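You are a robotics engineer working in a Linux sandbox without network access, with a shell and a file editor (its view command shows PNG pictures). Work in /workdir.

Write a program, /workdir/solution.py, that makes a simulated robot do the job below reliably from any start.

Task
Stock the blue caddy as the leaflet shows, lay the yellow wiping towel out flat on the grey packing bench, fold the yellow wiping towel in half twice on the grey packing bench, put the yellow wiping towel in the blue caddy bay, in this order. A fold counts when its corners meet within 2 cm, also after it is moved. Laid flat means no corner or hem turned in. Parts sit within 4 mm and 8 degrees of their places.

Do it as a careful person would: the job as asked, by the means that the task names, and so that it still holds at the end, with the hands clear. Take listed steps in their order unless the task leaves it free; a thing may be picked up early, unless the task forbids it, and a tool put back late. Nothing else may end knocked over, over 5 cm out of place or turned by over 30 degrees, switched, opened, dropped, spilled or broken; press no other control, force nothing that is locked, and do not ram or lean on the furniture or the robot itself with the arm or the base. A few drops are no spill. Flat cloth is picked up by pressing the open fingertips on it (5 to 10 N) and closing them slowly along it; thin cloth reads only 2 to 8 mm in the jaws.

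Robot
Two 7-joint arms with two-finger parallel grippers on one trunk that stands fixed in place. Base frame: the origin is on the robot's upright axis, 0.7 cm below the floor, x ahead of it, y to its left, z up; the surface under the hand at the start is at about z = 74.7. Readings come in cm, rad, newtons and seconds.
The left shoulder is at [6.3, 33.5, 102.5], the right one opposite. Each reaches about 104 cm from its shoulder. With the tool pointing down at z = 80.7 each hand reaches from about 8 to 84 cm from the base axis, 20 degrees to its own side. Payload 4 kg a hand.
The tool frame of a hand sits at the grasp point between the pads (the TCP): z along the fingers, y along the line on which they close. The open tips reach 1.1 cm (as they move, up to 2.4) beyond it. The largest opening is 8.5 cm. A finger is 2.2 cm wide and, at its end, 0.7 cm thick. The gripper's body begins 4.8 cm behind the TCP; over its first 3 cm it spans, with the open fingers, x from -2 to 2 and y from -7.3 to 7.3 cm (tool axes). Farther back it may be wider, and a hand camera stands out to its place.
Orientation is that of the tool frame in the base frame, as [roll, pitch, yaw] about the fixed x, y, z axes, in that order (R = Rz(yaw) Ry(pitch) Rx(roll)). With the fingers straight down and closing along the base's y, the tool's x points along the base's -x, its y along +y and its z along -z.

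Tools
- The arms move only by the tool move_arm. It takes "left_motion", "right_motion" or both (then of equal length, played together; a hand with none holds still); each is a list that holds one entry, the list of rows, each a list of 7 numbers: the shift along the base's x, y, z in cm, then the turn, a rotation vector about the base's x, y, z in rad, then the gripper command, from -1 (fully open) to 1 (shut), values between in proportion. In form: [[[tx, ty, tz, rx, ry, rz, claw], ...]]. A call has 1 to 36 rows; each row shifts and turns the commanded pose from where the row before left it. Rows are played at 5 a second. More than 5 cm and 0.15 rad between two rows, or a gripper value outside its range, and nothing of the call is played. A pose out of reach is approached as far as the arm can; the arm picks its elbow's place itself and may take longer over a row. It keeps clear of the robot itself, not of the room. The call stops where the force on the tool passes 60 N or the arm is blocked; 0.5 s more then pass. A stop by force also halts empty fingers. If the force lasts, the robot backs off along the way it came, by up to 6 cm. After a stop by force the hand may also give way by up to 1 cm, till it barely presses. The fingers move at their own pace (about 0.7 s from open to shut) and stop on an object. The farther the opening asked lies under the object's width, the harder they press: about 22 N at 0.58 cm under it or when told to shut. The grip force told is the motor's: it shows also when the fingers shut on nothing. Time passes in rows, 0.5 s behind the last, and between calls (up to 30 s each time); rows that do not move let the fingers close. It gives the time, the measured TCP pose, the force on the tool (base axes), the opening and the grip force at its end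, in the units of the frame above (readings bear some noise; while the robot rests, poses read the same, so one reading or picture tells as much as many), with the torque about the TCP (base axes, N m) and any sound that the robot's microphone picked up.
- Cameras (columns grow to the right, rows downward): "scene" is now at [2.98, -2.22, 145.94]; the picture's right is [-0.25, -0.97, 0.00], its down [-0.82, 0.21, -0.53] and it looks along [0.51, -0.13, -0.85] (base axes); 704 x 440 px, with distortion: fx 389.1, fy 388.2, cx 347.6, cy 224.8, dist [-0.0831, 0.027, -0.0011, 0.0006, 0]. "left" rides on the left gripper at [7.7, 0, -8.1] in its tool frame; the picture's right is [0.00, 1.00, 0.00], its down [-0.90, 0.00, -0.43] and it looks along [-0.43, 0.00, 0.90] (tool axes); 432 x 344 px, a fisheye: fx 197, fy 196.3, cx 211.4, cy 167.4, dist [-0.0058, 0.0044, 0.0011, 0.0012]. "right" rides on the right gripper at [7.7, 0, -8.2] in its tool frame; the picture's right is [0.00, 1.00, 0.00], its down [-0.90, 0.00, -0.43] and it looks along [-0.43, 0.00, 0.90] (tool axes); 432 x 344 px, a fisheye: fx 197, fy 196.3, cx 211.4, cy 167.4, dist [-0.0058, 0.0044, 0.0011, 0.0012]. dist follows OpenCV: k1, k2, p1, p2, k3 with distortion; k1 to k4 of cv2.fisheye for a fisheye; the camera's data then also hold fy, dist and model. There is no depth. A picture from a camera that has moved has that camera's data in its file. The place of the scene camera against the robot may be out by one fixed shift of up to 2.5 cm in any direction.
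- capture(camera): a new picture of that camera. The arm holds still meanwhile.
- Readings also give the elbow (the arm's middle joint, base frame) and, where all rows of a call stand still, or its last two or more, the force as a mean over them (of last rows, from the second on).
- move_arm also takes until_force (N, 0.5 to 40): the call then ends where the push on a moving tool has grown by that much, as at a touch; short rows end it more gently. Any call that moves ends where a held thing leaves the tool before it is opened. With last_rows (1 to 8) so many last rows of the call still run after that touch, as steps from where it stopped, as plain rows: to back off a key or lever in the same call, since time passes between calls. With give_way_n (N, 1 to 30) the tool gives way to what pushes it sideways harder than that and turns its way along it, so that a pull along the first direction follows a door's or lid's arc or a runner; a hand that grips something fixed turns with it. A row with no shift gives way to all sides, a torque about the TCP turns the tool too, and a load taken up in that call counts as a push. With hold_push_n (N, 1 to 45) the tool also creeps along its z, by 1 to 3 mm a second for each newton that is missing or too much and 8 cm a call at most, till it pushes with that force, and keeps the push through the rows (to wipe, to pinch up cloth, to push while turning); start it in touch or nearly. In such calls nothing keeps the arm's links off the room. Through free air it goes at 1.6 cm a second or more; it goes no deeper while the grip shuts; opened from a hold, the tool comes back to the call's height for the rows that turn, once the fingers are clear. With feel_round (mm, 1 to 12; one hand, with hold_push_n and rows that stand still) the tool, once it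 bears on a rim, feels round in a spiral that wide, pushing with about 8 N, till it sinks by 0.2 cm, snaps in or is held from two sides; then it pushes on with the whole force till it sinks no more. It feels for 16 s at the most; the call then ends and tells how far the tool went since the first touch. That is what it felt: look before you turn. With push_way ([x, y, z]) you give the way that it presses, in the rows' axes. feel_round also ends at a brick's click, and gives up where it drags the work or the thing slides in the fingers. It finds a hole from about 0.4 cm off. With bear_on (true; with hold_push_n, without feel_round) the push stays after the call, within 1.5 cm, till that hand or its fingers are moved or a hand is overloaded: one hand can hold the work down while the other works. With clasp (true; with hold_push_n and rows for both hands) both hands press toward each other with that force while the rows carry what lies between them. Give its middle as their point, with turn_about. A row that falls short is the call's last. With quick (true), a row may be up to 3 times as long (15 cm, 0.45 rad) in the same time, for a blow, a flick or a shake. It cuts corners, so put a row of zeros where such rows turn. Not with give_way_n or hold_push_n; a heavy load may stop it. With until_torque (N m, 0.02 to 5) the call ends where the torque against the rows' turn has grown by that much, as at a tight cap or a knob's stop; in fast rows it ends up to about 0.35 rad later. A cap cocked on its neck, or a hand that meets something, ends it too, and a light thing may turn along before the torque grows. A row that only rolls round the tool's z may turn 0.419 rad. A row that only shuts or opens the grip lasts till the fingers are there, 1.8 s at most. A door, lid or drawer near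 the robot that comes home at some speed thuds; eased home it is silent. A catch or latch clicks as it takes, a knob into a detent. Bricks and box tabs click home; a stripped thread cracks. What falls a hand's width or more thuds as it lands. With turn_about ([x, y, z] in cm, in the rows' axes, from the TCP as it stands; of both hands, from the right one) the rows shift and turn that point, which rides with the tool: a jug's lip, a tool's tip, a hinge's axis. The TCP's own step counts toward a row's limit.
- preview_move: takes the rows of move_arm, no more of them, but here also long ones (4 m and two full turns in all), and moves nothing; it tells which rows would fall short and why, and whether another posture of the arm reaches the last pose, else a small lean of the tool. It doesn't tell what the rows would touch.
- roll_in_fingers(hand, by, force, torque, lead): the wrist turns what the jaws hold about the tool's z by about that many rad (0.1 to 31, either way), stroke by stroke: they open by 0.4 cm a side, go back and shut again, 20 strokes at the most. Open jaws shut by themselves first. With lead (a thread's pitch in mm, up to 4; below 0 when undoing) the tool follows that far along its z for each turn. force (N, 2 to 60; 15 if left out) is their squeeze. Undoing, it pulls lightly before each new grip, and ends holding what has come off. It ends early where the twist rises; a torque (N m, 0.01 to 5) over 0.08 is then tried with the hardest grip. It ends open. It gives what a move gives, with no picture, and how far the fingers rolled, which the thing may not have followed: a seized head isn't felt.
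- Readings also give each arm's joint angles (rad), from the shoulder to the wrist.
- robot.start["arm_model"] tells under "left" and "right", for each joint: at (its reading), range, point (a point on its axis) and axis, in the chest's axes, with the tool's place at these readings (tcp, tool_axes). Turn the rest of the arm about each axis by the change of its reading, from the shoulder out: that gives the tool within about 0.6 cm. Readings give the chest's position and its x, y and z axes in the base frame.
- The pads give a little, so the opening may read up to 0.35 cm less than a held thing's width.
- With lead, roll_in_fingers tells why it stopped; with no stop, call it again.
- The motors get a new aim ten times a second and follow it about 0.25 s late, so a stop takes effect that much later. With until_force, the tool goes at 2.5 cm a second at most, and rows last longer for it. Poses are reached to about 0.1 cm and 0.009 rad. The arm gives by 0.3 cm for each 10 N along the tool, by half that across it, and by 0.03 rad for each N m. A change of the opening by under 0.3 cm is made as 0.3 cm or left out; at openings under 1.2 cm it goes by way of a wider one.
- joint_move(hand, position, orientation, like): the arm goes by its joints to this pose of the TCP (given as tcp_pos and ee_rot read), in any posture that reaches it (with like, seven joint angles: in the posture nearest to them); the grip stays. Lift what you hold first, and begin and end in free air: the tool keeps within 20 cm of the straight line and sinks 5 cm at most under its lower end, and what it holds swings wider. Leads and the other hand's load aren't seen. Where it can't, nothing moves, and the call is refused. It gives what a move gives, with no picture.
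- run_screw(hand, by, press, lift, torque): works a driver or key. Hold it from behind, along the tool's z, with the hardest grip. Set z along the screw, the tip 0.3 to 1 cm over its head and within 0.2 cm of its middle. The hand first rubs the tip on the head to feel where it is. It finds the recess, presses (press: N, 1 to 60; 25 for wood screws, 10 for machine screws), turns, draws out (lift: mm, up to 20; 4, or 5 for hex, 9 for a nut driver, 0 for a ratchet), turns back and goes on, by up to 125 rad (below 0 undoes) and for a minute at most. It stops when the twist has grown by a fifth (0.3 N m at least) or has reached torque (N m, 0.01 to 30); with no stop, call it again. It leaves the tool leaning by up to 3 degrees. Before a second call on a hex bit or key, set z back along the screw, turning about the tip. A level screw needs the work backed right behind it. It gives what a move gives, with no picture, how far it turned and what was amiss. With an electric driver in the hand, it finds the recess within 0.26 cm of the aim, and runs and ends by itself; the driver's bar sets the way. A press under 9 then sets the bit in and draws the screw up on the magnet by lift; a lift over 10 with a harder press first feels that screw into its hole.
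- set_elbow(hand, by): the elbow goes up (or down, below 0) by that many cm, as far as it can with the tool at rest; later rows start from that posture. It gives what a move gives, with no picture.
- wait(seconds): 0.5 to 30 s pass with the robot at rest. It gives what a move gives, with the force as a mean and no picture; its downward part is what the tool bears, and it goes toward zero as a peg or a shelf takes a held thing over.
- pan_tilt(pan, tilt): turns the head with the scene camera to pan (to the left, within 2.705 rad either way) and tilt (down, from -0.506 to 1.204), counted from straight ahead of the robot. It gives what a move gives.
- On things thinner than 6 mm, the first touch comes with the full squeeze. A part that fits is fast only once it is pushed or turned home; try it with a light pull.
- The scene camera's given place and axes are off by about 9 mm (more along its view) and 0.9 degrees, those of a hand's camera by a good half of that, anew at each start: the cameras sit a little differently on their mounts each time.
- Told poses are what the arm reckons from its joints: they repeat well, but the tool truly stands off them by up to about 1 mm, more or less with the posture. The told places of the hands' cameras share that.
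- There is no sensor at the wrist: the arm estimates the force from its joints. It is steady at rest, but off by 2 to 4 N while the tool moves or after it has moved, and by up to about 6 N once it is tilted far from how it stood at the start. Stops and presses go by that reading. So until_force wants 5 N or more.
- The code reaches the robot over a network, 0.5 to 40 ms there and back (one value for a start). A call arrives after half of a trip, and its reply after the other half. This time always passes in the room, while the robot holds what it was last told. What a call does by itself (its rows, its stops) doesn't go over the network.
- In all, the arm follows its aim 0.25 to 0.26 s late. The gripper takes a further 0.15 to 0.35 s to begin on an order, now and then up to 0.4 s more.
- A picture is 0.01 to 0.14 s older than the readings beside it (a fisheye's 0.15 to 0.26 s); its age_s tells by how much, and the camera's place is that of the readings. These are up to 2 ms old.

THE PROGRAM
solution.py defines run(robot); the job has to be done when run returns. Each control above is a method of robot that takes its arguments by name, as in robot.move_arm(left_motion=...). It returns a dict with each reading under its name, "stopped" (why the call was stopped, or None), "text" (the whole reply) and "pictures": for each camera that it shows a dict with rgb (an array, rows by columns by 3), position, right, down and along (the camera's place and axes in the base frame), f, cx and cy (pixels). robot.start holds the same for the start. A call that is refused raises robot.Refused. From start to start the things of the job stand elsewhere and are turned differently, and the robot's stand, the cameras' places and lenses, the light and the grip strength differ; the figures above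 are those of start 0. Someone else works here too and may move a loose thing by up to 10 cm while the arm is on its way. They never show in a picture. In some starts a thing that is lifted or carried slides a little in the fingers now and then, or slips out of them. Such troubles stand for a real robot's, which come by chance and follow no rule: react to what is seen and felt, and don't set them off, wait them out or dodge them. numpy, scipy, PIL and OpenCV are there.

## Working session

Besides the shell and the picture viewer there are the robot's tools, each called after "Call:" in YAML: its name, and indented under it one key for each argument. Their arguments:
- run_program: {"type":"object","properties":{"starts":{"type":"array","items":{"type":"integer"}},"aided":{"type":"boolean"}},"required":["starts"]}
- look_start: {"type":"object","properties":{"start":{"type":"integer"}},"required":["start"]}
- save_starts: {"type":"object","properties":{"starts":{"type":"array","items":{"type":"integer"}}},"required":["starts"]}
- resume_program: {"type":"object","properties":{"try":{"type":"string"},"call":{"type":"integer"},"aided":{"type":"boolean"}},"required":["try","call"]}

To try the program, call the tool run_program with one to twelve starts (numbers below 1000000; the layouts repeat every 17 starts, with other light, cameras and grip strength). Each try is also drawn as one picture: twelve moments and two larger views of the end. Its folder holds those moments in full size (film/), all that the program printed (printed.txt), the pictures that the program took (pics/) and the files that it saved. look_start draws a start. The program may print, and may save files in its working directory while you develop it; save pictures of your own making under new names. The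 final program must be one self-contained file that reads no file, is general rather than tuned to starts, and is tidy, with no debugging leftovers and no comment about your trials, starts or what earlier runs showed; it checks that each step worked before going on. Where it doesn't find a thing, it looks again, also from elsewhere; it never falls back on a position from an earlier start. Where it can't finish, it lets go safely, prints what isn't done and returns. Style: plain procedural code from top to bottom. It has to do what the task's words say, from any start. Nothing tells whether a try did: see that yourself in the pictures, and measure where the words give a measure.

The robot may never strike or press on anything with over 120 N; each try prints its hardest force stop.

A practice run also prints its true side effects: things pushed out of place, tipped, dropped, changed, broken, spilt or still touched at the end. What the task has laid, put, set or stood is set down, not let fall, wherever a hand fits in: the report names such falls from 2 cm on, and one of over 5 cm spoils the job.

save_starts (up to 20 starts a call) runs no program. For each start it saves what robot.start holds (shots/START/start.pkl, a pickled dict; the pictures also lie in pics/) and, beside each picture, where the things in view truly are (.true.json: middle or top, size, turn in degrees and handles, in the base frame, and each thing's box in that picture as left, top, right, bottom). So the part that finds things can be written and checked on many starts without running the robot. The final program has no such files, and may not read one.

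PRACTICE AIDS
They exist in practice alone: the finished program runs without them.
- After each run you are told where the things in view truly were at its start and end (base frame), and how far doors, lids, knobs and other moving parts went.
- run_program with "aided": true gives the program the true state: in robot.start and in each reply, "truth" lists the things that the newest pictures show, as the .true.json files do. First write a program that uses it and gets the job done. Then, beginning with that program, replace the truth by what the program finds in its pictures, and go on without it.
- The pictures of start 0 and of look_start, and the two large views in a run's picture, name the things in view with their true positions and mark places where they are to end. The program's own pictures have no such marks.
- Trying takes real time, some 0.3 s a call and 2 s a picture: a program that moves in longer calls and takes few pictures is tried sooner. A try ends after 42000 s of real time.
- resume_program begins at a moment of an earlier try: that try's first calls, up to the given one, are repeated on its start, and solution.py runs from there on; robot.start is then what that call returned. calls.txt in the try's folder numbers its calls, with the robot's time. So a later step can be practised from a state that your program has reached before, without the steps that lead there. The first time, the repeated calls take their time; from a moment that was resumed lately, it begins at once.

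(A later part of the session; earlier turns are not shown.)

View /workdir/v/m0.png

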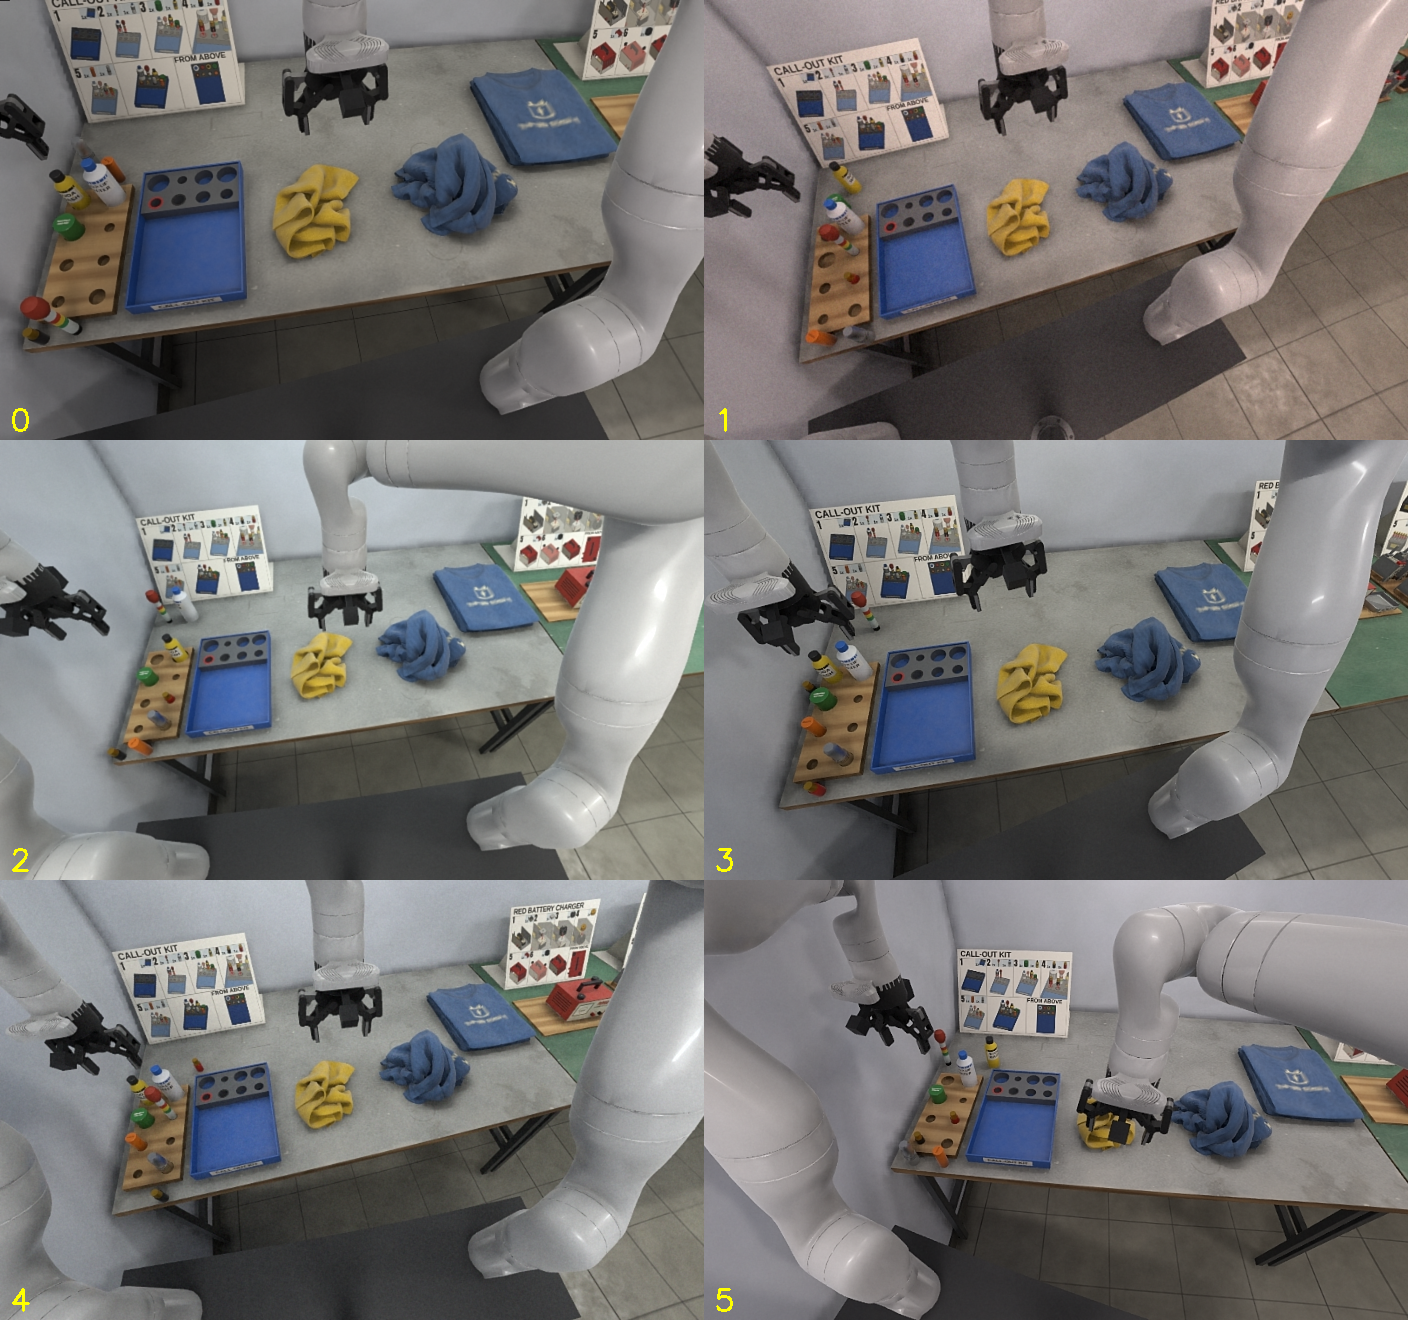

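View /workdir/v/m1.png

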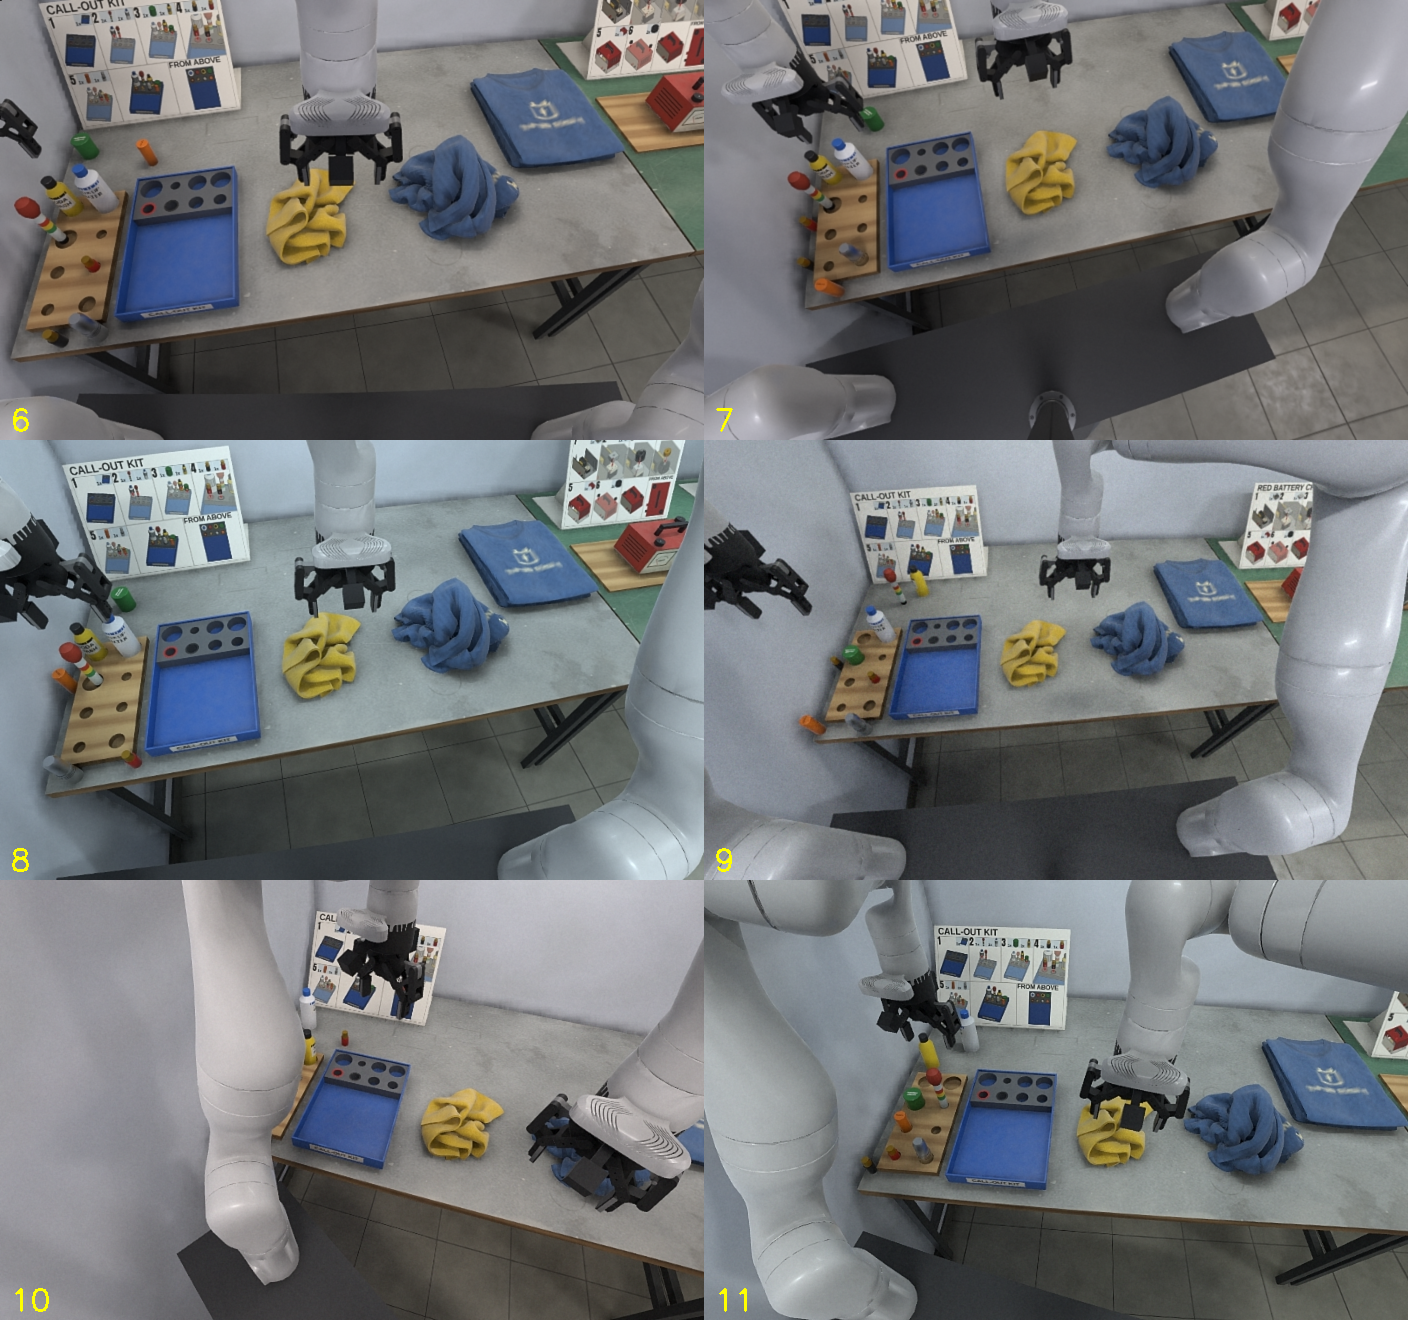

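View /workdir/v/m2.png

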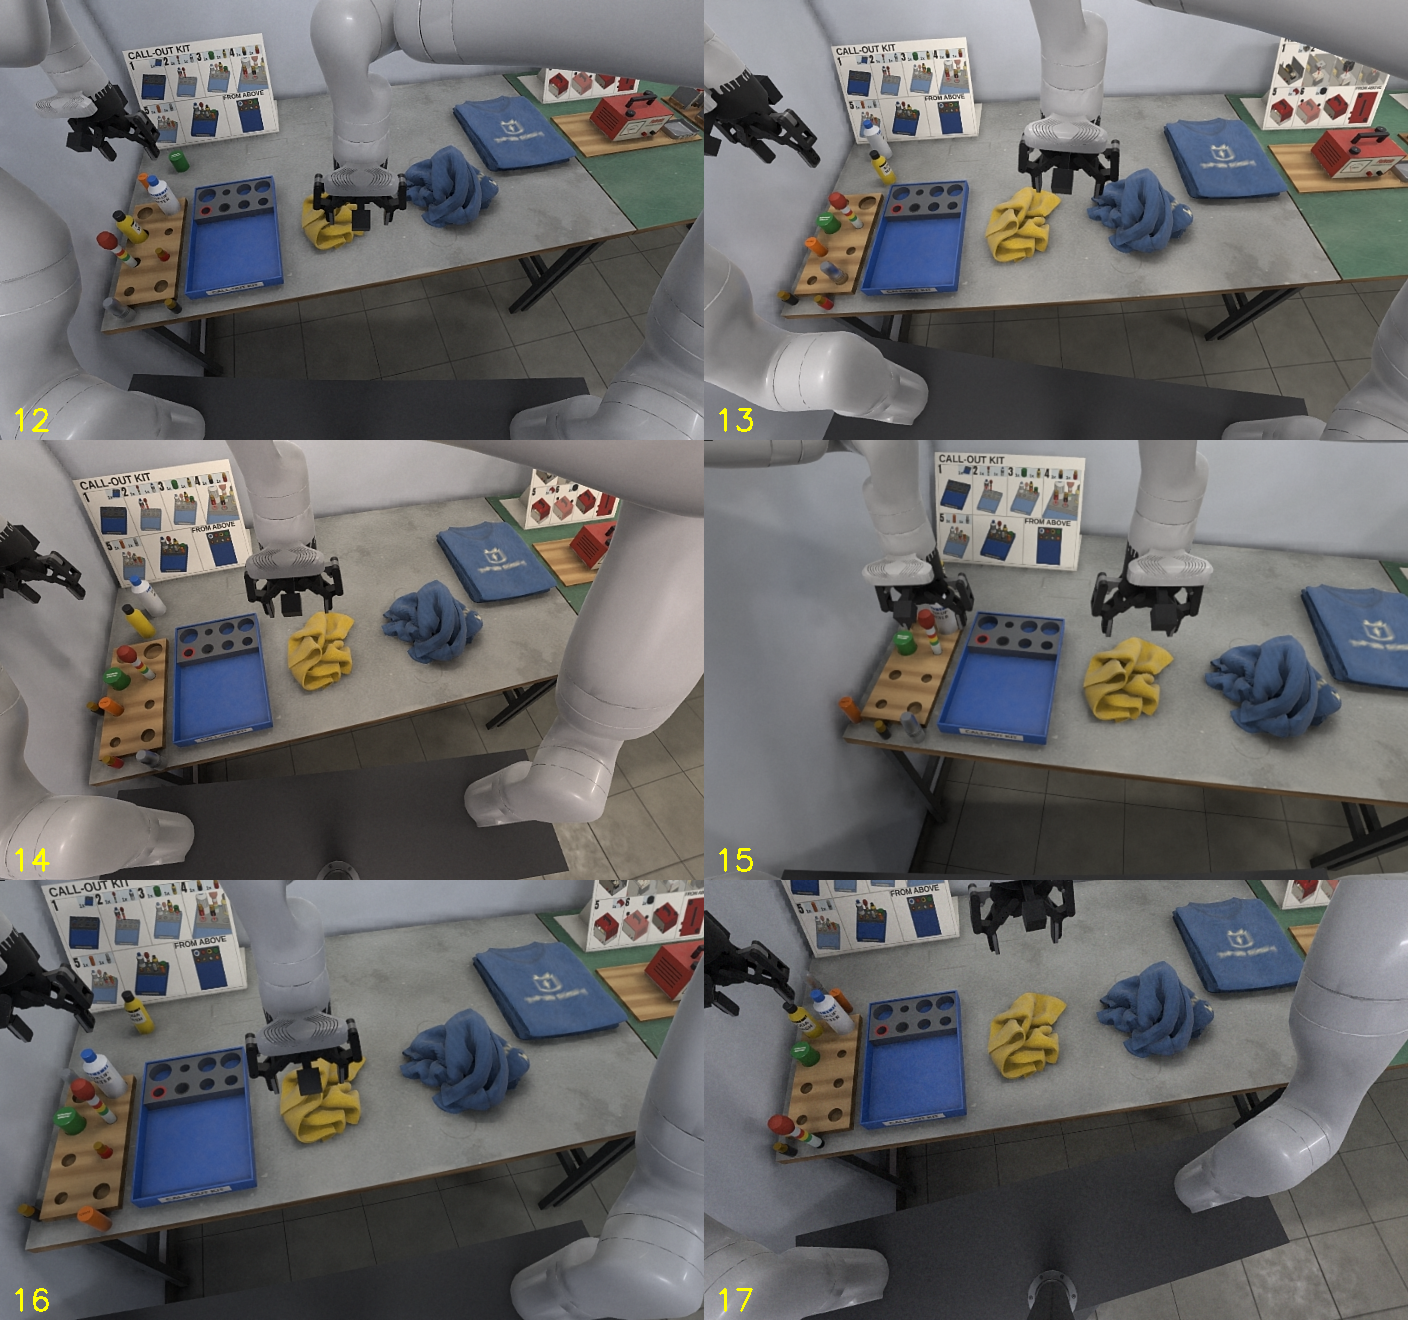

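```bash
cd /workdir; cat > tab.py <<'E'
import json,numpy as np,pickle,sys
def truth(s):
    T={}
    for c in ('scene','left','right'):
        for t in json.load(open(f'shots/{s}/pics/000_{c}.true.json'))['things']:
            T[t['name']]=t
    return T
if __name__=='__main__':
  for s in range(20):
    T=truth(s); d=pickle.load(open(f'shots/{s}/start.pkl','rb'))
    c=T['blue call-out caddy']; a=np.radians(c['yaw']+90); o=np.array(c['centre'][:2])
    R=np.array([[np.cos(a),np.sin(a)],[-np.sin(a),np.cos(a)]])
    f=lambda p:np.round(R@(np.array(p[:2])-o),1).tolist()
    print(s,'caddy',c['centre'],c['yaw']+90,'robot',f([0,0]),'Lsh',f([6.3,33.5]),'Rsh',f([6.3,-33.5]),'bench',f(T['grey packing bench']['top']),T['grey packing bench']['top'][2],'stand',f(T['supplies stand']['centre']),T['supplies stand']['yaw']-c['yaw'],'towel',f(T['yellow wiping towel']['centre']),[f(p) for p in T['yellow wiping towel']['own_corners']])
    print('    ',' '.join(f"{n.split()[0][:4]+n.split()[-1][:3]}{f(t['centre'])}{'S' if t['foot_top_z'][0]-c['foot_top_z'][0]>.2 else ''}/{(t['yaw']-c['yaw']+180)%360-180:.0f}{'T' if t['tilt'] else ''}" for n,t in sorted(T.items()) if 'foot_top_z' in t and t['size'][0]<6))
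    print('    ',[(k,p['f'],p['rgb'].shape[:2]) for k,p in d['pictures'].items()],d['pictures']['scene']['position'],d['left_tcp_pos'],d['right_tcp_pos'])
E
python3 tab.py
```

```text
0 caddy [50.9, 18.6, 76.5] -5.0 robot [-49.1, -23.0] Lsh [-45.7, 11.0] Rsh [-39.9, -55.8] bench [19.2, -37.3] 74.7 stand [-0.4, 21.4] 0.0 towel [0.3, -26.1] [[-1.4, -29.8], [-9.8, -24.7], [-3.1, -17.4], [9.2, -37.9]]
     bulbhyd[-18.2, 21.6]/140 minuada[-19.0, 27.8]/-170 plusada[19.5, 23.2]/-106 sodabot[11.6, 25.2]S/0 spartub[18.7, 18.3]/141 termbru[24.8, 25.7]/-54 termtub[3.6, 25.2]S/0 top-bot[11.5, 17.6]S/0
     [('scene', 389.1, (440, 704)), ('right', 197.0, (344, 432)), ('left', 197.0, (344, 432))] [  2.98  -2.22 145.94] [50.86, 36.66, 104.63] [44.45, -11.88, 105.78]
1 caddy [46.8, 15.0, 76.2] -5.0 robot [-45.3, -19.0] Lsh [-42.0, 14.9] Rsh [-36.1, -51.8] bench [19.6, -37.1] 74.4 stand [-0.6, 21.5] 0.0 towel [0.6, -25.9] [[-1.1, -29.8], [-9.6, -24.8], [-2.9, -17.4], [9.6, -37.8]]
     bulbhyd[3.4, 17.7]S/0 minuada[10.3, 25.2]S/-149 plusada[-4.6, 17.7]S/0 sodabot[27.3, 19.4]/94 spartub[-17.8, 24.1]/137 termbru[-19.6, 15.2]/123 termtub[20.2, 22.4]/15 top-bot[11.4, 17.8]S/0
     [('scene', 296.4, (440, 704)), ('right', 197.0, (344, 432)), ('left', 197.0, (344, 432))] [  2.42  -3.47 145.83] [51.86, 35.25, 100.47] [43.3, -15.59, 109.02]
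2 caddy [53.3, 27.1, 74.9] 2.0 robot [-54.2, -25.2] Lsh [-46.7, 8.0] Rsh [-49.1, -58.9] bench [19.3, -37.2] 73.1 stand [-0.4, 21.5] 0.0 towel [0.4, -25.9] [[-1.3, -29.8], [-9.7, -24.7], [-3.0, -17.4], [9.4, -37.9]]
     bulbhyd[30.3, 25.7]/-50 minuada[-19.1, 29.1]/-165 plusada[-4.5, 17.8]S/0 sodabot[11.2, 17.3]S/-12 spartub[-18.5, 22.4]/-121 termbru[-12.4, 17.8]S/0 termtub[3.6, 25.3]S/0 top-bot[30.9, 17.6]/-59
     [('scene', 288.6, (440, 704)), ('right', 197.0, (344, 432)), ('left', 197.0, (344, 432))] [  3.73  -1.15 146.47] [48.44, 48.59, 104.86] [45.57, -6.01, 102.28]
3 caddy [51.3, 8.6, 76.5] -13.0 robot [-48.1, -19.9] Lsh [-49.4, 14.1] Rsh [-34.4, -51.1] bench [19.7, -37.1] 74.7 stand [-0.6, 21.4] 0.0 towel [0.6, -26.0] [[-1.1, -29.8], [-9.5, -24.9], [-2.9, -17.5], [9.7, -37.9]]
     bulbhyd[29.6, 17.6]/84 minuada[8.2, 30.5]/-50 plusada[-18.5, 22.9]/-135 sodabot[11.4, 25.3]S/0 spartub[-4.7, 25.2]S/0 termbru[-12.6, 17.6]S/0 termtub[3.4, 25.3]S/0 top-bot[11.4, 17.7]S/0
     [('scene', 312.3, (440, 704)), ('right', 197.0, (344, 432)), ('left', 197.0, (344, 432))] [  3.24  -3.75 146.68] [51.02, 18.69, 104.25] [44.11, -12.97, 108.77]
4 caddy [52.3, 22.8, 75.3] 4.0 robot [-53.8, -19.1] Lsh [-45.1, 13.9] Rsh [-49.8, -53.0] bench [19.6, -37.2] 73.6 stand [-0.2, 21.3] -1.0 towel [0.6, -26.0] [[-1.2, -29.9], [-9.6, -24.8], [-2.9, -17.4], [9.6, -37.9]]
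     bulbhyd[3.7, 17.4]S/-1 minuada[-19.5, 18.6]/88 plusada[22.2, 11.2]/120 sodabot[11.9, 24.9]S/-1 spartub[-4.2, 25.2]S/-1 termbru[-12.3, 17.6]S/-1 termtub[3.9, 25.0]S/-1 top-bot[11.7, 17.3]S/-1
     [('scene', 288.1, (440, 704)), ('right', 197.0, (344, 432)), ('left', 197.0, (344, 432))] [  3.64  -1.6  146.45] [52.21, 40.52, 99.67] [45.4, -7.37, 106.49]
5 caddy [56.0, 30.8, 76.1] 13.0 robot [-61.5, -17.4] Lsh [-47.8, 13.8] Rsh [-62.9, -51.5] bench [19.4, -37.1] 74.3 stand [-0.6, 21.6] 0.0 towel [0.5, -26.0] [[-1.2, -29.8], [-9.6, -24.8], [-3.0, -17.4], [9.5, -37.8]]
     bulbhyd[21.4, 28.6]/177 minuada[-12.5, 25.4]S/0 plusada[-4.5, 17.8]S/0 sodabot[22.5, 12.6]/46 spartub[-17.9, 17.3]/-96 termbru[-18.0, 25.6]/31 termtub[3.5, 25.4]S/0 top-bot[11.5, 17.8]S/0
     [('scene', 313.2, (440, 704)), ('right', 197.0, (344, 432)), ('left', 197.0, (344, 432))] [  4.11   3.3  147.46] [43.08, 48.26, 107.01] [37.54, 2.13, 103.54]
6 caddy [47.0, 33.5, 75.5] 8.0 robot [-51.2, -26.6] Lsh [-40.3, 5.7] Rsh [-49.6, -60.7] bench [19.6, -37.1] 73.7 stand [-0.5, 21.5] 0.0 towel [0.6, -25.9] [[-1.2, -29.8], [-9.5, -24.7], [-2.8, -17.4], [9.6, -37.8]]
     bulbhyd[4.1, 26.5]S/67 minuada[-18.7, 22.1]/-169 plusada[-4.5, 17.7]S/0 sodabot[11.5, 25.3]S/0 spartub[24.5, 9.8]/78 termbru[-18.3, 15.0]/-124 termtub[30.5, 26.4]/1 top-bot[11.6, 17.8]S/0
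     [('scene', 396.1, (440, 704)), ('right', 197.0, (344, 432)), ('left', 197.0, (344, 432))] [  3.54  -0.15 146.21] [49.27, 55.4, 99.57] [37.62, 0.13, 104.68]
7 caddy [47.1, 14.3, 75.4] -3.0 robot [-46.3, -16.7] Lsh [-41.7, 17.0] Rsh [-38.2, -49.9] bench [19.4, -37.2] 73.6 stand [-0.4, 21.5] 0.0 towel [0.4, -26.0] [[-1.3, -29.8], [-9.7, -24.7], [-3.0, -17.4], [9.4, -37.9]]
     bulbhyd[4.0, 26.2]S/-16 minuada[-11.1, 30.0]/141 plusada[-0.7, 30.4]/-91 sodabot[11.6, 25.2]S/0 spartub[-18.3, 23.8]/163 termbru[-12.4, 17.8]S/0 termtub[28.2, 15.2]/-49 top-bot[11.6, 17.6]S/0
     [('scene', 334.3, (440, 704)), ('right', 197.0, (344, 432)), ('left', 197.0, (344, 432))] [  1.84  -2.2  145.03] [48.7, 24.1, 101.19] [44.8, -10.25, 104.73]
8 caddy [54.0, 22.8, 75.8] 4.0 robot [-55.5, -19.0] Lsh [-46.8, 14.0] Rsh [-51.5, -52.8] bench [19.3, -37.2] 74.0 stand [-0.3, 21.5] 0.0 towel [0.4, -26.0] [[-1.3, -29.8], [-9.7, -24.7], [-3.0, -17.4], [9.4, -37.9]]
     bulbhyd[3.6, 23.9]S/24 minuada[20.2, 21.7]/1 plusada[-17.2, 14.0]/85 sodabot[11.7, 25.2]S/0 spartub[3.8, 30.1]/-46 termbru[-17.8, 26.0]/137 termtub[28.4, 21.2]/-110 top-bot[11.7, 17.6]S/0
     [('scene', 377.1, (440, 704)), ('right', 197.0, (344, 432)), ('left', 197.0, (344, 432))] [  3.8   -1.35 146.57] [44.34, 31.41, 107.38] [45.39, -7.65, 102.58]
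9 caddy [55.1, 26.1, 75.4] 0.0 robot [-55.1, -26.1] Lsh [-48.8, 7.4] Rsh [-48.8, -59.6] bench [19.8, -36.9] 73.6 stand [-0.7, 21.5] 0.0 towel [0.7, -25.9] [[-1.0, -29.8], [-9.4, -24.8], [-2.8, -17.4], [9.8, -37.7]]
     bulbhyd[28.2, 16.8]/168 minuada[1.9, 30.5]/-42 plusada[-4.6, 17.7]S/0 sodabot[32.7, 10.7]/-84 spartub[-18.1, 29.9]/-94 termbru[-19.1, 17.5]/-152 termtub[3.3, 25.4]S/0 top-bot[11.4, 17.8]S/0
     [('scene', 296.3, (440, 704)), ('right', 197.0, (344, 432)), ('left', 197.0, (344, 432))] [  3.78  -0.88 146.49] [44.42, 44.25, 108.75] [53.36, -10.32, 100.21]
10 caddy [43.8, 51.1, 76.1] 31.0 robot [-63.9, -21.2] Lsh [-41.2, 4.2] Rsh [-75.7, -53.2] bench [19.8, -37.0] 74.3 stand [-0.7, 21.5] 0.0 towel [0.6, -25.9] [[-1.0, -29.8], [-9.4, -24.8], [-2.9, -17.4], [9.8, -37.7]]
     bulbhyd[3.4, 17.8]S/0 minuada[-12.2, 29.7]/80 plusada[23.2, 10.7]/76 sodabot[11.4, 17.6]S/121 spartub[-4.7, 25.4]S/0 termbru[-19.0, 17.8]/-73 termtub[3.4, 25.4]S/0 top-bot[28.6, 24.6]/119
     [('scene', 346.4, (440, 704)), ('right', 197.0, (344, 432)), ('left', 197.0, (344, 432))] [  1.15   7.59 147.33] [43.59, 45.02, 109.52] [37.23, 5.44, 106.9]
11 caddy [50.1, 26.0, 76.2] 11.0 robot [-54.1, -16.0] Lsh [-41.6, 15.7] Rsh [-54.3, -50.0] bench [19.5, -37.2] 74.4 stand [0.1, 21.1] 1.0 towel [0.6, -26.0] [[-1.2, -29.8], [-9.6, -24.7], [-3.0, -17.5], [9.5, -37.9]]
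     bulbhyd[4.2, 17.3]S/1 minuada[-15.2, 29.8]/-21 plusada[-12.0, 24.8]S/55 sodabot[20.3, 26.0]/-116 spartub[-3.9, 24.8]S/1 termbru[-11.8, 17.2]S/1 termtub[4.0, 25.0]S/1 top-bot[29.1, 16.2]/-78
     [('scene', 343.8, (440, 704)), ('right', 197.0, (344, 432)), ('left', 197.0, (344, 432))] [  4.11   2.75 147.26] [48.55, 39.66, 101.35] [37.61, -0.58, 103.91]
12 caddy [51.6, 31.3, 75.4] 12.0 robot [-57.0, -19.9] Lsh [-43.9, 11.6] Rsh [-57.8, -54.0] bench [19.4, -37.2] 73.6 stand [-0.4, 21.5] 0.0 towel [0.4, -26.1] [[-1.3, -29.9], [-9.7, -24.7], [-3.0, -17.5], [9.4, -38.0]]
     bulbhyd[-4.9, 25.7]S/69 minuada[-18.4, 14.0]/71 plusada[-4.4, 17.7]S/0 sodabot[3.4, 25.6]S/126 spartub[21.3, 25.1]/175 termbru[-18.0, 25.2]/-166 termtub[29.8, 17.2]/-168 top-bot[11.5, 17.6]S/0
     [('scene', 329.0, (440, 704)), ('right', 197.0, (344, 432)), ('left', 197.0, (344, 432))] [3.8500e+00 1.4000e-01 1.4653e+02] [51.88, 44.73, 102.15] [37.6, -0.41, 99.98]
13 caddy [43.8, 43.6, 75.4] 12.0 robot [-51.9, -33.5] Lsh [-38.8, -2.1] Rsh [-52.7, -67.6] bench [19.3, -37.2] 73.6 stand [-0.3, 21.5] 0.0 towel [0.4, -26.1] [[-1.3, -29.8], [-9.8, -24.7], [-3.1, -17.4], [9.3, -38.0]]
     bulbhyd[3.6, 17.6]S/0 minuada[-16.8, 29.4]/-86 plusada[-18.5, 20.0]/-117 sodabot[21.8, 14.1]/93 spartub[-4.3, 25.4]S/0 termbru[-12.4, 17.8]S/0 termtub[3.6, 25.3]S/0 top-bot[33.4, 18.3]/133
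     [('scene', 319.2, (440, 704)), ('right', 197.0, (344, 432)), ('left', 197.0, (344, 432))] [  3.52   1.42 146.29] [35.92, 52.8, 108.72] [37.3, 4.87, 106.25]
14 caddy [42.9, 25.5, 75.4] 8.0 robot [-46.0, -19.3] Lsh [-35.1, 13.0] Rsh [-44.5, -53.3] bench [19.5, -37.2] 73.6 stand [-0.5, 21.5] 0.0 towel [0.5, -26.0] [[-1.2, -29.8], [-9.6, -24.8], [-3.0, -17.5], [9.5, -37.9]]
     bulbhyd[3.5, 17.7]S/0 minuada[-2.9, 30.4]/-85 plusada[-17.3, 24.9]/-33 sodabot[19.5, 20.3]/-138 spartub[-4.5, 25.3]S/0 termbru[-19.5, 15.3]/121 termtub[3.4, 25.3]S/0 top-bot[27.4, 18.1]/118
     [('scene', 313.3, (440, 704)), ('right', 197.0, (344, 432)), ('left', 197.0, (344, 432))] [  2.99  -1.   145.75] [50.09, 51.44, 100.03] [37.59, 2.16, 104.71]
15 caddy [58.2, 10.2, 76.1] -8.0 robot [-56.2, -18.2] Lsh [-54.6, 15.9] Rsh [-45.3, -50.5] bench [19.7, -37.1] 74.3 stand [-0.7, 21.4] 0.0 towel [0.6, -26.1] [[-1.1, -29.8], [-9.5, -24.9], [-2.9, -17.5], [9.7, -37.8]]
     bulbhyd[3.4, 17.6]S/0 minuada[-19.0, 22.1]/110 plusada[22.8, 27.0]/-117 sodabot[28.1, 25.2]/93 spartub[-16.0, 30.0]/-163 termbru[-18.5, 15.2]/0 termtub[3.3, 25.3]S/0 top-bot[11.3, 17.8]S/0
     [('scene', 390.3, (440, 704)), ('right', 197.0, (344, 432)), ('left', 197.0, (344, 432))] [  4.43   0.   147.18] [50.56, 19.99, 99.33] [44.09, -12.91, 104.15]
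16 caddy [50.5, 21.8, 75.8] 1.0 robot [-50.9, -20.9] Lsh [-44.0, 12.5] Rsh [-45.2, -54.5] bench [19.3, -37.2] 74.0 stand [-0.4, 21.5] 0.0 towel [0.3, -26.0] [[-1.3, -29.8], [-9.7, -24.7], [-3.1, -17.3], [9.3, -37.9]]
     bulbhyd[3.5, 17.7]S/0 minuada[-14.6, 30.1]/98 plusada[-4.5, 17.8]S/0 sodabot[31.1, 13.4]/-21 spartub[-18.5, 17.3]/-168 termbru[12.1, 24.8]S/-132 termtub[3.5, 25.3]S/0 top-bot[11.5, 17.7]S/0
     [('scene', 393.6, (440, 704)), ('right', 197.0, (344, 432)), ('left', 197.0, (344, 432))] [  3.28  -1.76 146.13] [50.86, 33.24, 104.13] [37.6, -1.96, 99.71]
17 caddy [50.9, 18.6, 75.3] -5.0 robot [-49.1, -23.0] Lsh [-45.7, 11.0] Rsh [-39.9, -55.8] bench [19.2, -37.3] 73.5 stand [-0.4, 21.4] 0.0 towel [0.3, -26.1] [[-1.4, -29.8], [-9.8, -24.7], [-3.1, -17.4], [9.2, -37.9]]
     bulbhyd[-18.2, 21.6]/140 minuada[-19.0, 27.8]/-170 plusada[19.5, 23.2]/-106 sodabot[11.6, 25.2]S/0 spartub[18.7, 18.3]/141 termbru[24.8, 25.7]/-54 termtub[3.6, 25.2]S/0 top-bot[11.5, 17.6]S/0
     [('scene', 343.9, (440, 704)), ('right', 197.0, (344, 432)), ('left', 197.0, (344, 432))] [  1.71  -1.89 144.87] [48.51, 34.51, 101.9] [45.01, -9.1, 105.85]
18 caddy [46.8, 15.0, 75.6] -5.0 robot [-45.3, -19.0] Lsh [-42.0, 14.9] Rsh [-36.1, -51.8] bench [19.6, -37.1] 73.8 stand [-0.6, 21.5] 0.0 towel [0.6, -25.9] [[-1.1, -29.8], [-9.6, -24.8], [-2.9, -17.4], [9.6, -37.8]]
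     bulbhyd[3.4, 17.7]S/0 minuada[10.3, 25.2]S/-149 plusada[-4.6, 17.7]S/0 sodabot[27.3, 19.4]/94 spartub[-17.8, 24.1]/137 termbru[-19.6, 15.2]/123 termtub[20.2, 22.4]/15 top-bot[11.4, 17.8]S/0
     [('scene', 302.6, (440, 704)), ('right', 197.0, (344, 432)), ('left', 197.0, (344, 432))] [  2.58  -3.25 145.89] [48.47, 24.59, 102.64] [52.63, -13.5, 98.06]
19 caddy [53.3, 27.2, 76.6] 2.0 robot [-54.2, -25.3] Lsh [-46.8, 7.9] Rsh [-49.1, -59.0] bench [19.3, -37.2] 74.8 stand [-0.5, 21.4] 0.0 towel [0.4, -26.0] [[-1.3, -29.9], [-9.7, -24.8], [-3.0, -17.4], [9.4, -38.0]]
     bulbhyd[30.3, 25.7]/-50 minuada[-19.2, 29.1]/-165 plusada[-4.5, 17.7]S/0 sodabot[11.1, 17.2]S/-12 spartub[-18.5, 22.3]/-121 termbru[-12.5, 17.7]S/0 termtub[3.6, 25.3]S/0 top-bot[30.9, 17.5]/-59
     [('scene', 309.0, (440, 704)), ('right', 197.0, (344, 432)), ('left', 197.0, (344, 432))] [  3.93  -0.96 146.66] [49.18, 38.99, 109.07] [37.31, -4.51, 103.7]
```

```bash
cd /workdir; python3 -c "
import pickle,numpy as np,cv2
ims=[]
for s,b in ((8,(55,0,260,150)),(15,(220,5,390,140))):
    d=pickle.load(open(f'shots/{s}/start.pkl','rb'))
    im=d['pictures']['scene']['rgb'][b[1]:b[3],b[0]:b[2],::-1]
    ims.append(cv2.resize(im,(1000,730),interpolation=cv2.INTER_CUBIC))
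cv2.imwrite('v/a.png',np.vstack(ims))
"
```

```text
(no output)
```

View /workdir/v/a.png

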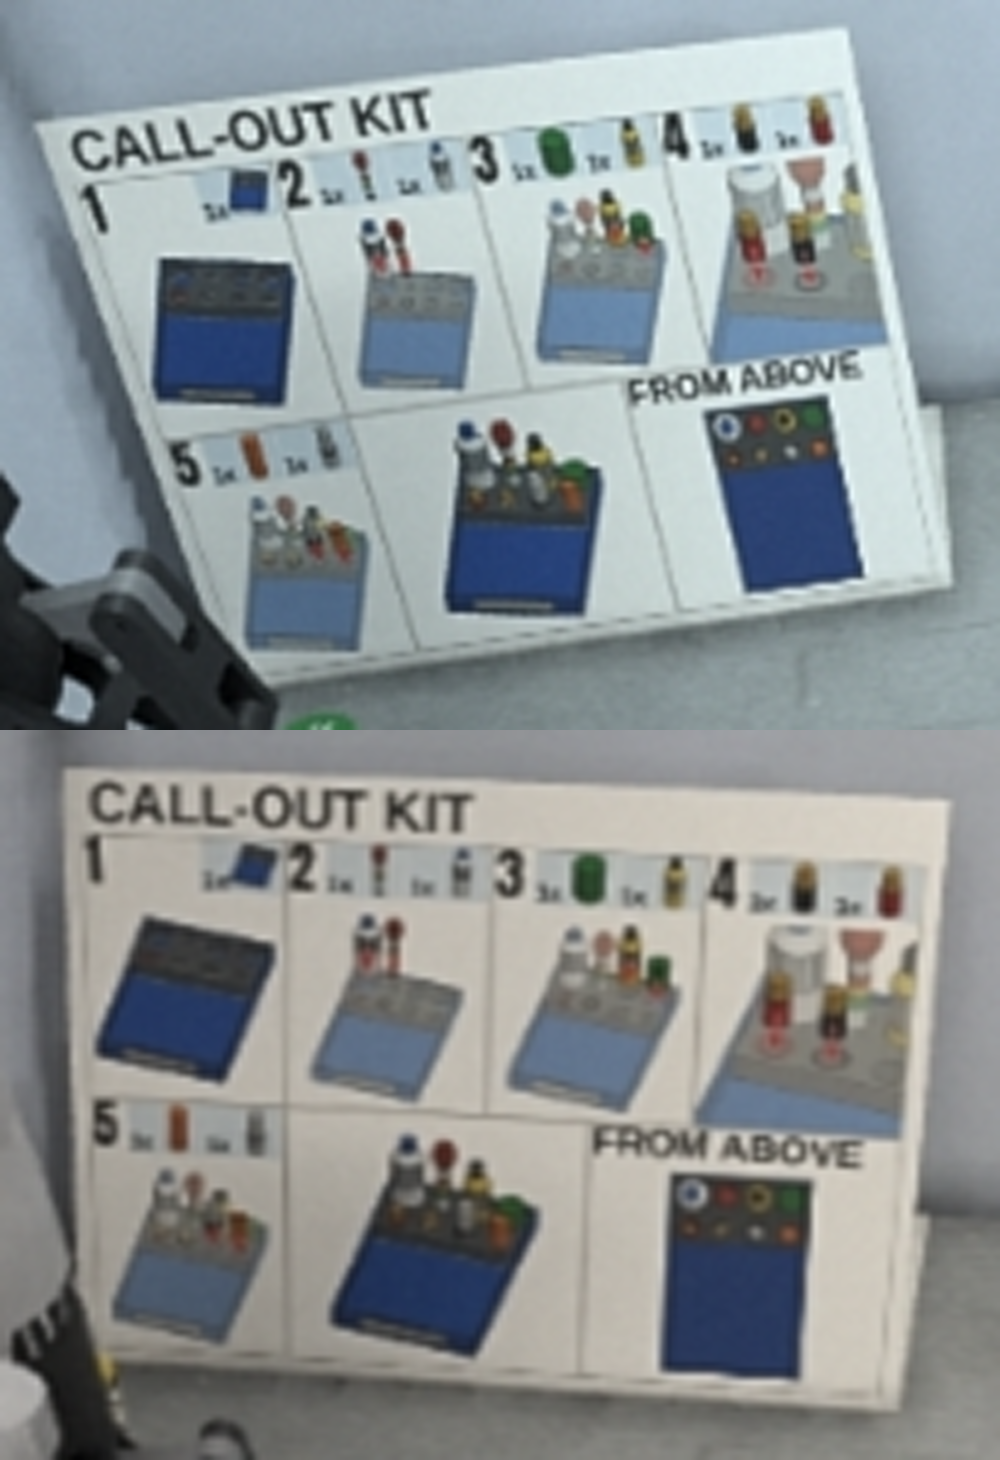

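```bash
cd /workdir; mkdir -p dev; cat > dev/base0.py <<'E'
import numpy as np, cv2, pickle, time
from scipy.spatial.transform import Rotation as Rot
S={}
def begin(robot):
    S['robot']=robot; S['r']=robot.start; S['grip']={h:(-1. if robot.start[h+'_grip_width']>8 else (1. if robot.start[h+'_gripper_force']>5 else claw(robot.start[h+'_grip_width']))) for h in ('left','right')}; S['n']=0
def claw(w): return float(np.clip(1-2*w/8.5,-1,1))
def pose(h):
    r=S['r']; return np.array(r[h+'_tcp_pos'],float),Rot.from_euler('xyz',r[h+'_ee_rot']).as_matrix()
def Rz(a): return Rot.from_rotvec([0,0,a]).as_matrix()
def Ry(a): return Rot.from_rotvec([0,a,0]).as_matrix()
def Rx(a): return Rot.from_rotvec([a,0,0]).as_matrix()
DOWN=np.diag([-1.,1,-1])
def down(yaw=0,lean=0): return Rz(yaw)@Ry(-lean)@DOWN
def call(name,**k):
    r=getattr(S['robot'],name)(**k)
    if 'left_tcp_pos' in r: S['r']=r
    if r.get('stopped'): print('  STOP',name,r['stopped'])
    return r
def move(step=4.,turn=.14,hold=0,opts={},**goals):
    # goals: hand -> list of (pos,R,grip) (None keeps)
    cur={h:[*pose(h),S['grip'][h]] for h in goals}; rows={h:[] for h in goals}
    goals={h:(g if isinstance(g,list) else [g]) for h,g in goals.items()}
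    for i in range(len(next(iter(goals.values())))):
        d={};n=1
        for h,g in goals.items():
            p,R,c=[a if a is not None else b for a,b in zip(g[i],cur[h])]
            d[h]=(np.array(p,float)-cur[h][0],Rot.from_matrix(R@cur[h][1].T).as_rotvec(),cur[h][2],c)
            n=max(n,int(np.ceil(np.linalg.norm(d[h][0])/step)),int(np.ceil(np.linalg.norm(d[h][1])/turn)))
            cur[h]=[np.array(p,float),R,c]
        for h in goals:
            rows[h]+=[[*map(float,d[h][0]/n),*map(float,d[h][1]/n),float(d[h][3])] for k in range(n)]
    for h in goals:
        rows[h]+=[[0,0,0,0,0,0,float(cur[h][2])]]*hold; S['grip'][h]=cur[h][2]
    n=len(next(iter(rows.values())))
    for i in range(0,n,36):
        r=call('move_arm',**{h+'_motion':[rows[h][i:i+36]] for h in goals},**opts)
        if r['stopped']: break
    return r
def snap(cam,name=None):
    r=call('capture',camera=cam); p=dict(r['pictures'][cam]); 
    p['tool']={h:pose(h) for h in ('left','right')}; p['truth']=r.get('truth'); p['cam']=cam; p['width']={h:S['r'][h+'_grip_width'] for h in ('left','right')}
    S['n']+=1
    pickle.dump(p,open(f"s{S['n']:03d}_{name or ''}_{cam}.pkl",'wb'))
    return p
def truth(r=None): return {t['name']:t for t in (r or S['r'])['truth']}
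def show(h,tag=''):
    r=S['r']; print(tag,r['time_s'],r[h+'_tcp_pos'],r[h+'_ee_rot'],'F',r[h+'_wrist_force'],'w',r[h+'_grip_width'],r[h+'_gripper_force'],'elb',r[h+'_elbow'])
E
cat > dev/e1.py <<'E'
def run(robot):
    begin(robot)
    import os,sys
    print(os.getcwd(),os.listdir('.'),sys.version,os.cpu_count())
    T=truth(); c=T['blue call-out caddy']; a=np.radians(c['yaw']+90); o=np.array([*c['centre'][:2],c['foot_top_z'][0]])
    W=lambda x,y,z:o+Rz(a)@np.array([x,y,z])
    t=time.time()
    r=move(left=(W(10,0,22),down(a),-1)); print(r['text'],list(r),list(r['pictures']),time.time()-t)
    r=call('capture',camera='left'); print(r['text'],list(r),time.time()-t)
    snap('left','caddy')
    for i,(p,y,l) in enumerate([((12,0,9),0,-.2),((10,5,9),0,-.3),((10,-5,9),0,-.3),((10,0,10),1.2,0),((10,0,10),-1.2,0),((0,0,12),0,0),((0,0,25),0,-.3)]):
        move(left=(W(*p),down(a+y,l),-1),hold=1); show('left'); snap('left','caddy')
    move(left=(W(15,8,25),down(a,.5),-1))
    for p in [(34,18,14),(34,10,14),(34,1,14),(34,1,7),(34,8,7)]:
        move(left=[(W(p[0]-0,p[1],max(p[2],18 if p[1]>9 else 0)),down(a,.55),-1)],hold=1); show('left'); snap('left','leaf')
    move(left=[(W(30,4,25),down(a,.3),-1),(W(10,5,25),down(a+1.57,0),-1)])
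    for x in (24,8,-8,-18):
        move(left=(W(x,12,20),down(a+1.57,0),-1),hold=1); show('left'); snap('left','items')
    r=call('pan_tilt',pan=.7,tilt=.9); print(r['text'],list(r['pictures']))
    snap('scene')
    print(call('preview_move',left_motion=[[[60,0,0,0,0,0,-1],[30,0,0,0,0,0,-1]]]))
E
cat dev/base0.py dev/e1.py > solution.py
```

```text
(no output)
```

Call:
run_program:
  starts: [14]
  aided: true

```text
start 14: the program ran to its end; ended at 31 s after 40 calls; force stops 0; side effects: none; picture: runs/002_start14/film.png
truly, at the start (base frame, cm): soda wash bottle middle [59.4, 48.3, 79.3], turned 140.0 degrees; top-up water bottle middle [67.5, 47.2, 80.3], turned 36.0 degrees; terminal grease tub middle [42.8, 51.0, 76.8], turned -82.0 degrees; bulb hydrometer middle [43.9, 43.5, 81.3], turned -82.0 degrees; spare fuse tube middle [34.9, 49.9, 77.4], turned -82.0 degrees; plus post adapter middle [22.3, 47.8, 76.0], turned -115.0 degrees; minus post adapter middle [35.8, 55.2, 76.0], turned -167.0 degrees; terminal brush middle [21.5, 37.9, 77.9], turned 39.0 degrees; yellow wiping towel middle [47.0, -0.2, 75.5], its own corners [[45.9, -4.2, 73.9], [36.8, -0.4, 73.9], [42.4, 7.8, 75.8], [57.6, -10.7, 73.9]], 30% lying open; grey packing bench top [67.4, -8.6, 73.6], turned -82.0 degrees; blue caddy bay top [37.5, 24.7, 74.1], turned -82.0 degrees; supplies stand middle [39.4, 46.7, 74.5], turned -82.0 degrees; blue call-out caddy middle [42.9, 25.5, 75.4], turned -82.0 degrees; call-out leaflet middle [90.5, 41.3, 86.8], turned -82.0 degrees
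truly, at the end (base frame, cm): soda wash bottle middle [59.4, 48.3, 79.3], turned 140.0 degrees; top-up water bottle middle [67.5, 47.2, 80.3], turned 36.0 degrees; terminal grease tub middle [42.8, 51.0, 76.8], turned -82.0 degrees; bulb hydrometer middle [43.9, 43.5, 81.3], turned -82.0 degrees; spare fuse tube middle [34.9, 49.9, 77.4], turned -82.0 degrees; plus post adapter middle [22.3, 47.8, 76.0], turned -115.0 degrees; minus post adapter middle [35.8, 55.2, 76.0], turned -167.0 degrees; terminal brush middle [21.5, 37.9, 77.9], turned 39.0 degrees; yellow wiping towel middle [47.0, -0.2, 75.5], its own corners [[45.9, -4.2, 73.9], [36.8, -0.4, 73.9], [42.4, 7.8, 75.8], [57.6, -10.7, 73.9]], 30% lying open; grey packing bench top [67.4, -8.6, 73.6], turned -82.0 degrees; blue caddy bay top [37.5, 24.7, 74.1], turned -82.0 degrees; call-out leaflet middle [90.5, 41.3, 86.8], turned -82.0 degrees; blue call-out caddy middle [42.9, 25.5, 75.4], turned -82.0 degrees; supplies stand middle [39.4, 46.7, 74.5], turned -82.0 degrees
.0, 0.0, 102.47]
chest axes: [[1.0, 0.0, 0.0], [0.0, 1.0, 0.0], [0.0, 0.0, 1.0]]
head pan, tilt: [0.7, 0.901] []
{'stopped': None, 'text': 'left hand would fall short: row 1, 2 (row 1: the arm would meet the other arm; short by 59.8 cm and 0.0 rad; no clear posture reaches the last pose from here)', 'left hand would fall short': 'row 1, 2 (row 1: the arm would meet the other arm; short by 59.8 cm and 0.0 rad; no clear posture reaches the last pose from here)', 'truth': [{'name': 'soda wash bottle', 'centre': [59.4, 48.3, 79.3], 'size': [4.0, 4.0, 11.5], 'yaw': 140.0, 'tilt': 0, 'foot_top_z': [73.6, 85.1]}, {'name': 'top-up water bottle', 'centre': [67.5, 47.2, 80.3], 'size': [4.8, 4.8, 13.5], 'yaw': 36.0, 'tilt': 0, 'foot_top_z': [73.6,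 87.1]}, {'name': 'terminal grease tub', 'centre': [42.8, 51.0, 76.8], 'size': [4.5, 4.5, 5.4], 'yaw': -82.0, 'tilt': 0, 'foot_top_z': [74.1, 79.5]}, {'name': 'bulb hydrometer', 'centre': [43.9, 43.5, 81.3], 'size': [3.6, 3.6, 14.4], 'yaw': -82.0, 'tilt': 0, 'foot_top_z': [74.1, 88.5]}, {'name': 'spare fuse tube', 'centre': [34.9, 49.9, 77.4], 'size': [2.7, 2.7, 6.7], 'yaw': -82.0, 'tilt': 0, 'foot_top_z': [74.1, 80.8]}, {'name': 'plus post adapter', 'centre': [22.3, 47.8, 76.0], 'size': [2.2, 2.2, 4.8], 'yaw': -115.0, 'tilt': 0, 'foot_top_z': [73.6, 78.4]}, {'name': 'minus post adapter', 'centre': [35.8, 55.2, 76.0], 'size': [2.2, 2.2, 4.8], 'yaw': -167.0, 'tilt': 0, 'foot_top_z': [73.6, 78.4]}, {'name': 'terminal brush', 'centre': [21.5, 37.9, 77.9], 'size': [3.0, 3.0, 8.6], 'yaw': 39.0, 'tilt': 0, 'foot_top_z': [73.6, 82.2]}, {'name': 'yellow wiping towel', 'centre': [47.0, -0.2, 75.5], 'corners': [[40.6, -7.3, 74.1], [57.6, -10.7, 73.9], [59.7, -0.2, 75.9], [36.9, 4.4, 76.3]], 'top_z': 80.5, 'own_corners': [[45.9, -4.2, 73.9], [36.8, -0.4, 73.9], [42.4, 7.8, 75.8], [57.6, -10.7, 73.9]], 'lies_open': 0.3}, {'name': 'grey packing bench', 'top': [67.4, -8.6, 73.6], 'size': [135.7, 78.0], 'yaw': -82.0}, {'name': 'blue caddy bay', 'top': [37.5, 24.7, 74.1], 'size': [21.2, 21.1], 'yaw': -82.0}, {'name': 'call-out leaflet', 'centre': [90.5, 41.3, 86.8], 'size': [42.0, 19.3, 26.5], 'yaw': -82.0, 'tilt': 0, 'foot_top_z': [73.6, 100.1]}, {'name': 'blue call-out caddy', 'centre': [42.9, 25.5, 75.4], 'size': [22.2, 33.0, 3.6], 'yaw': -82.0, 'tilt': 0, 'foot_top_z': [73.6, 77.2]}, {'name': 'supplies stand', 'centre': [39.4, 46.7, 74.5], 'size': [14.4, 31.0, 1.9], 'yaw': -82.0, 'tilt': 0, 'foot_top_z': [73.6, 75.5]}], 'pictures': {}}
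```

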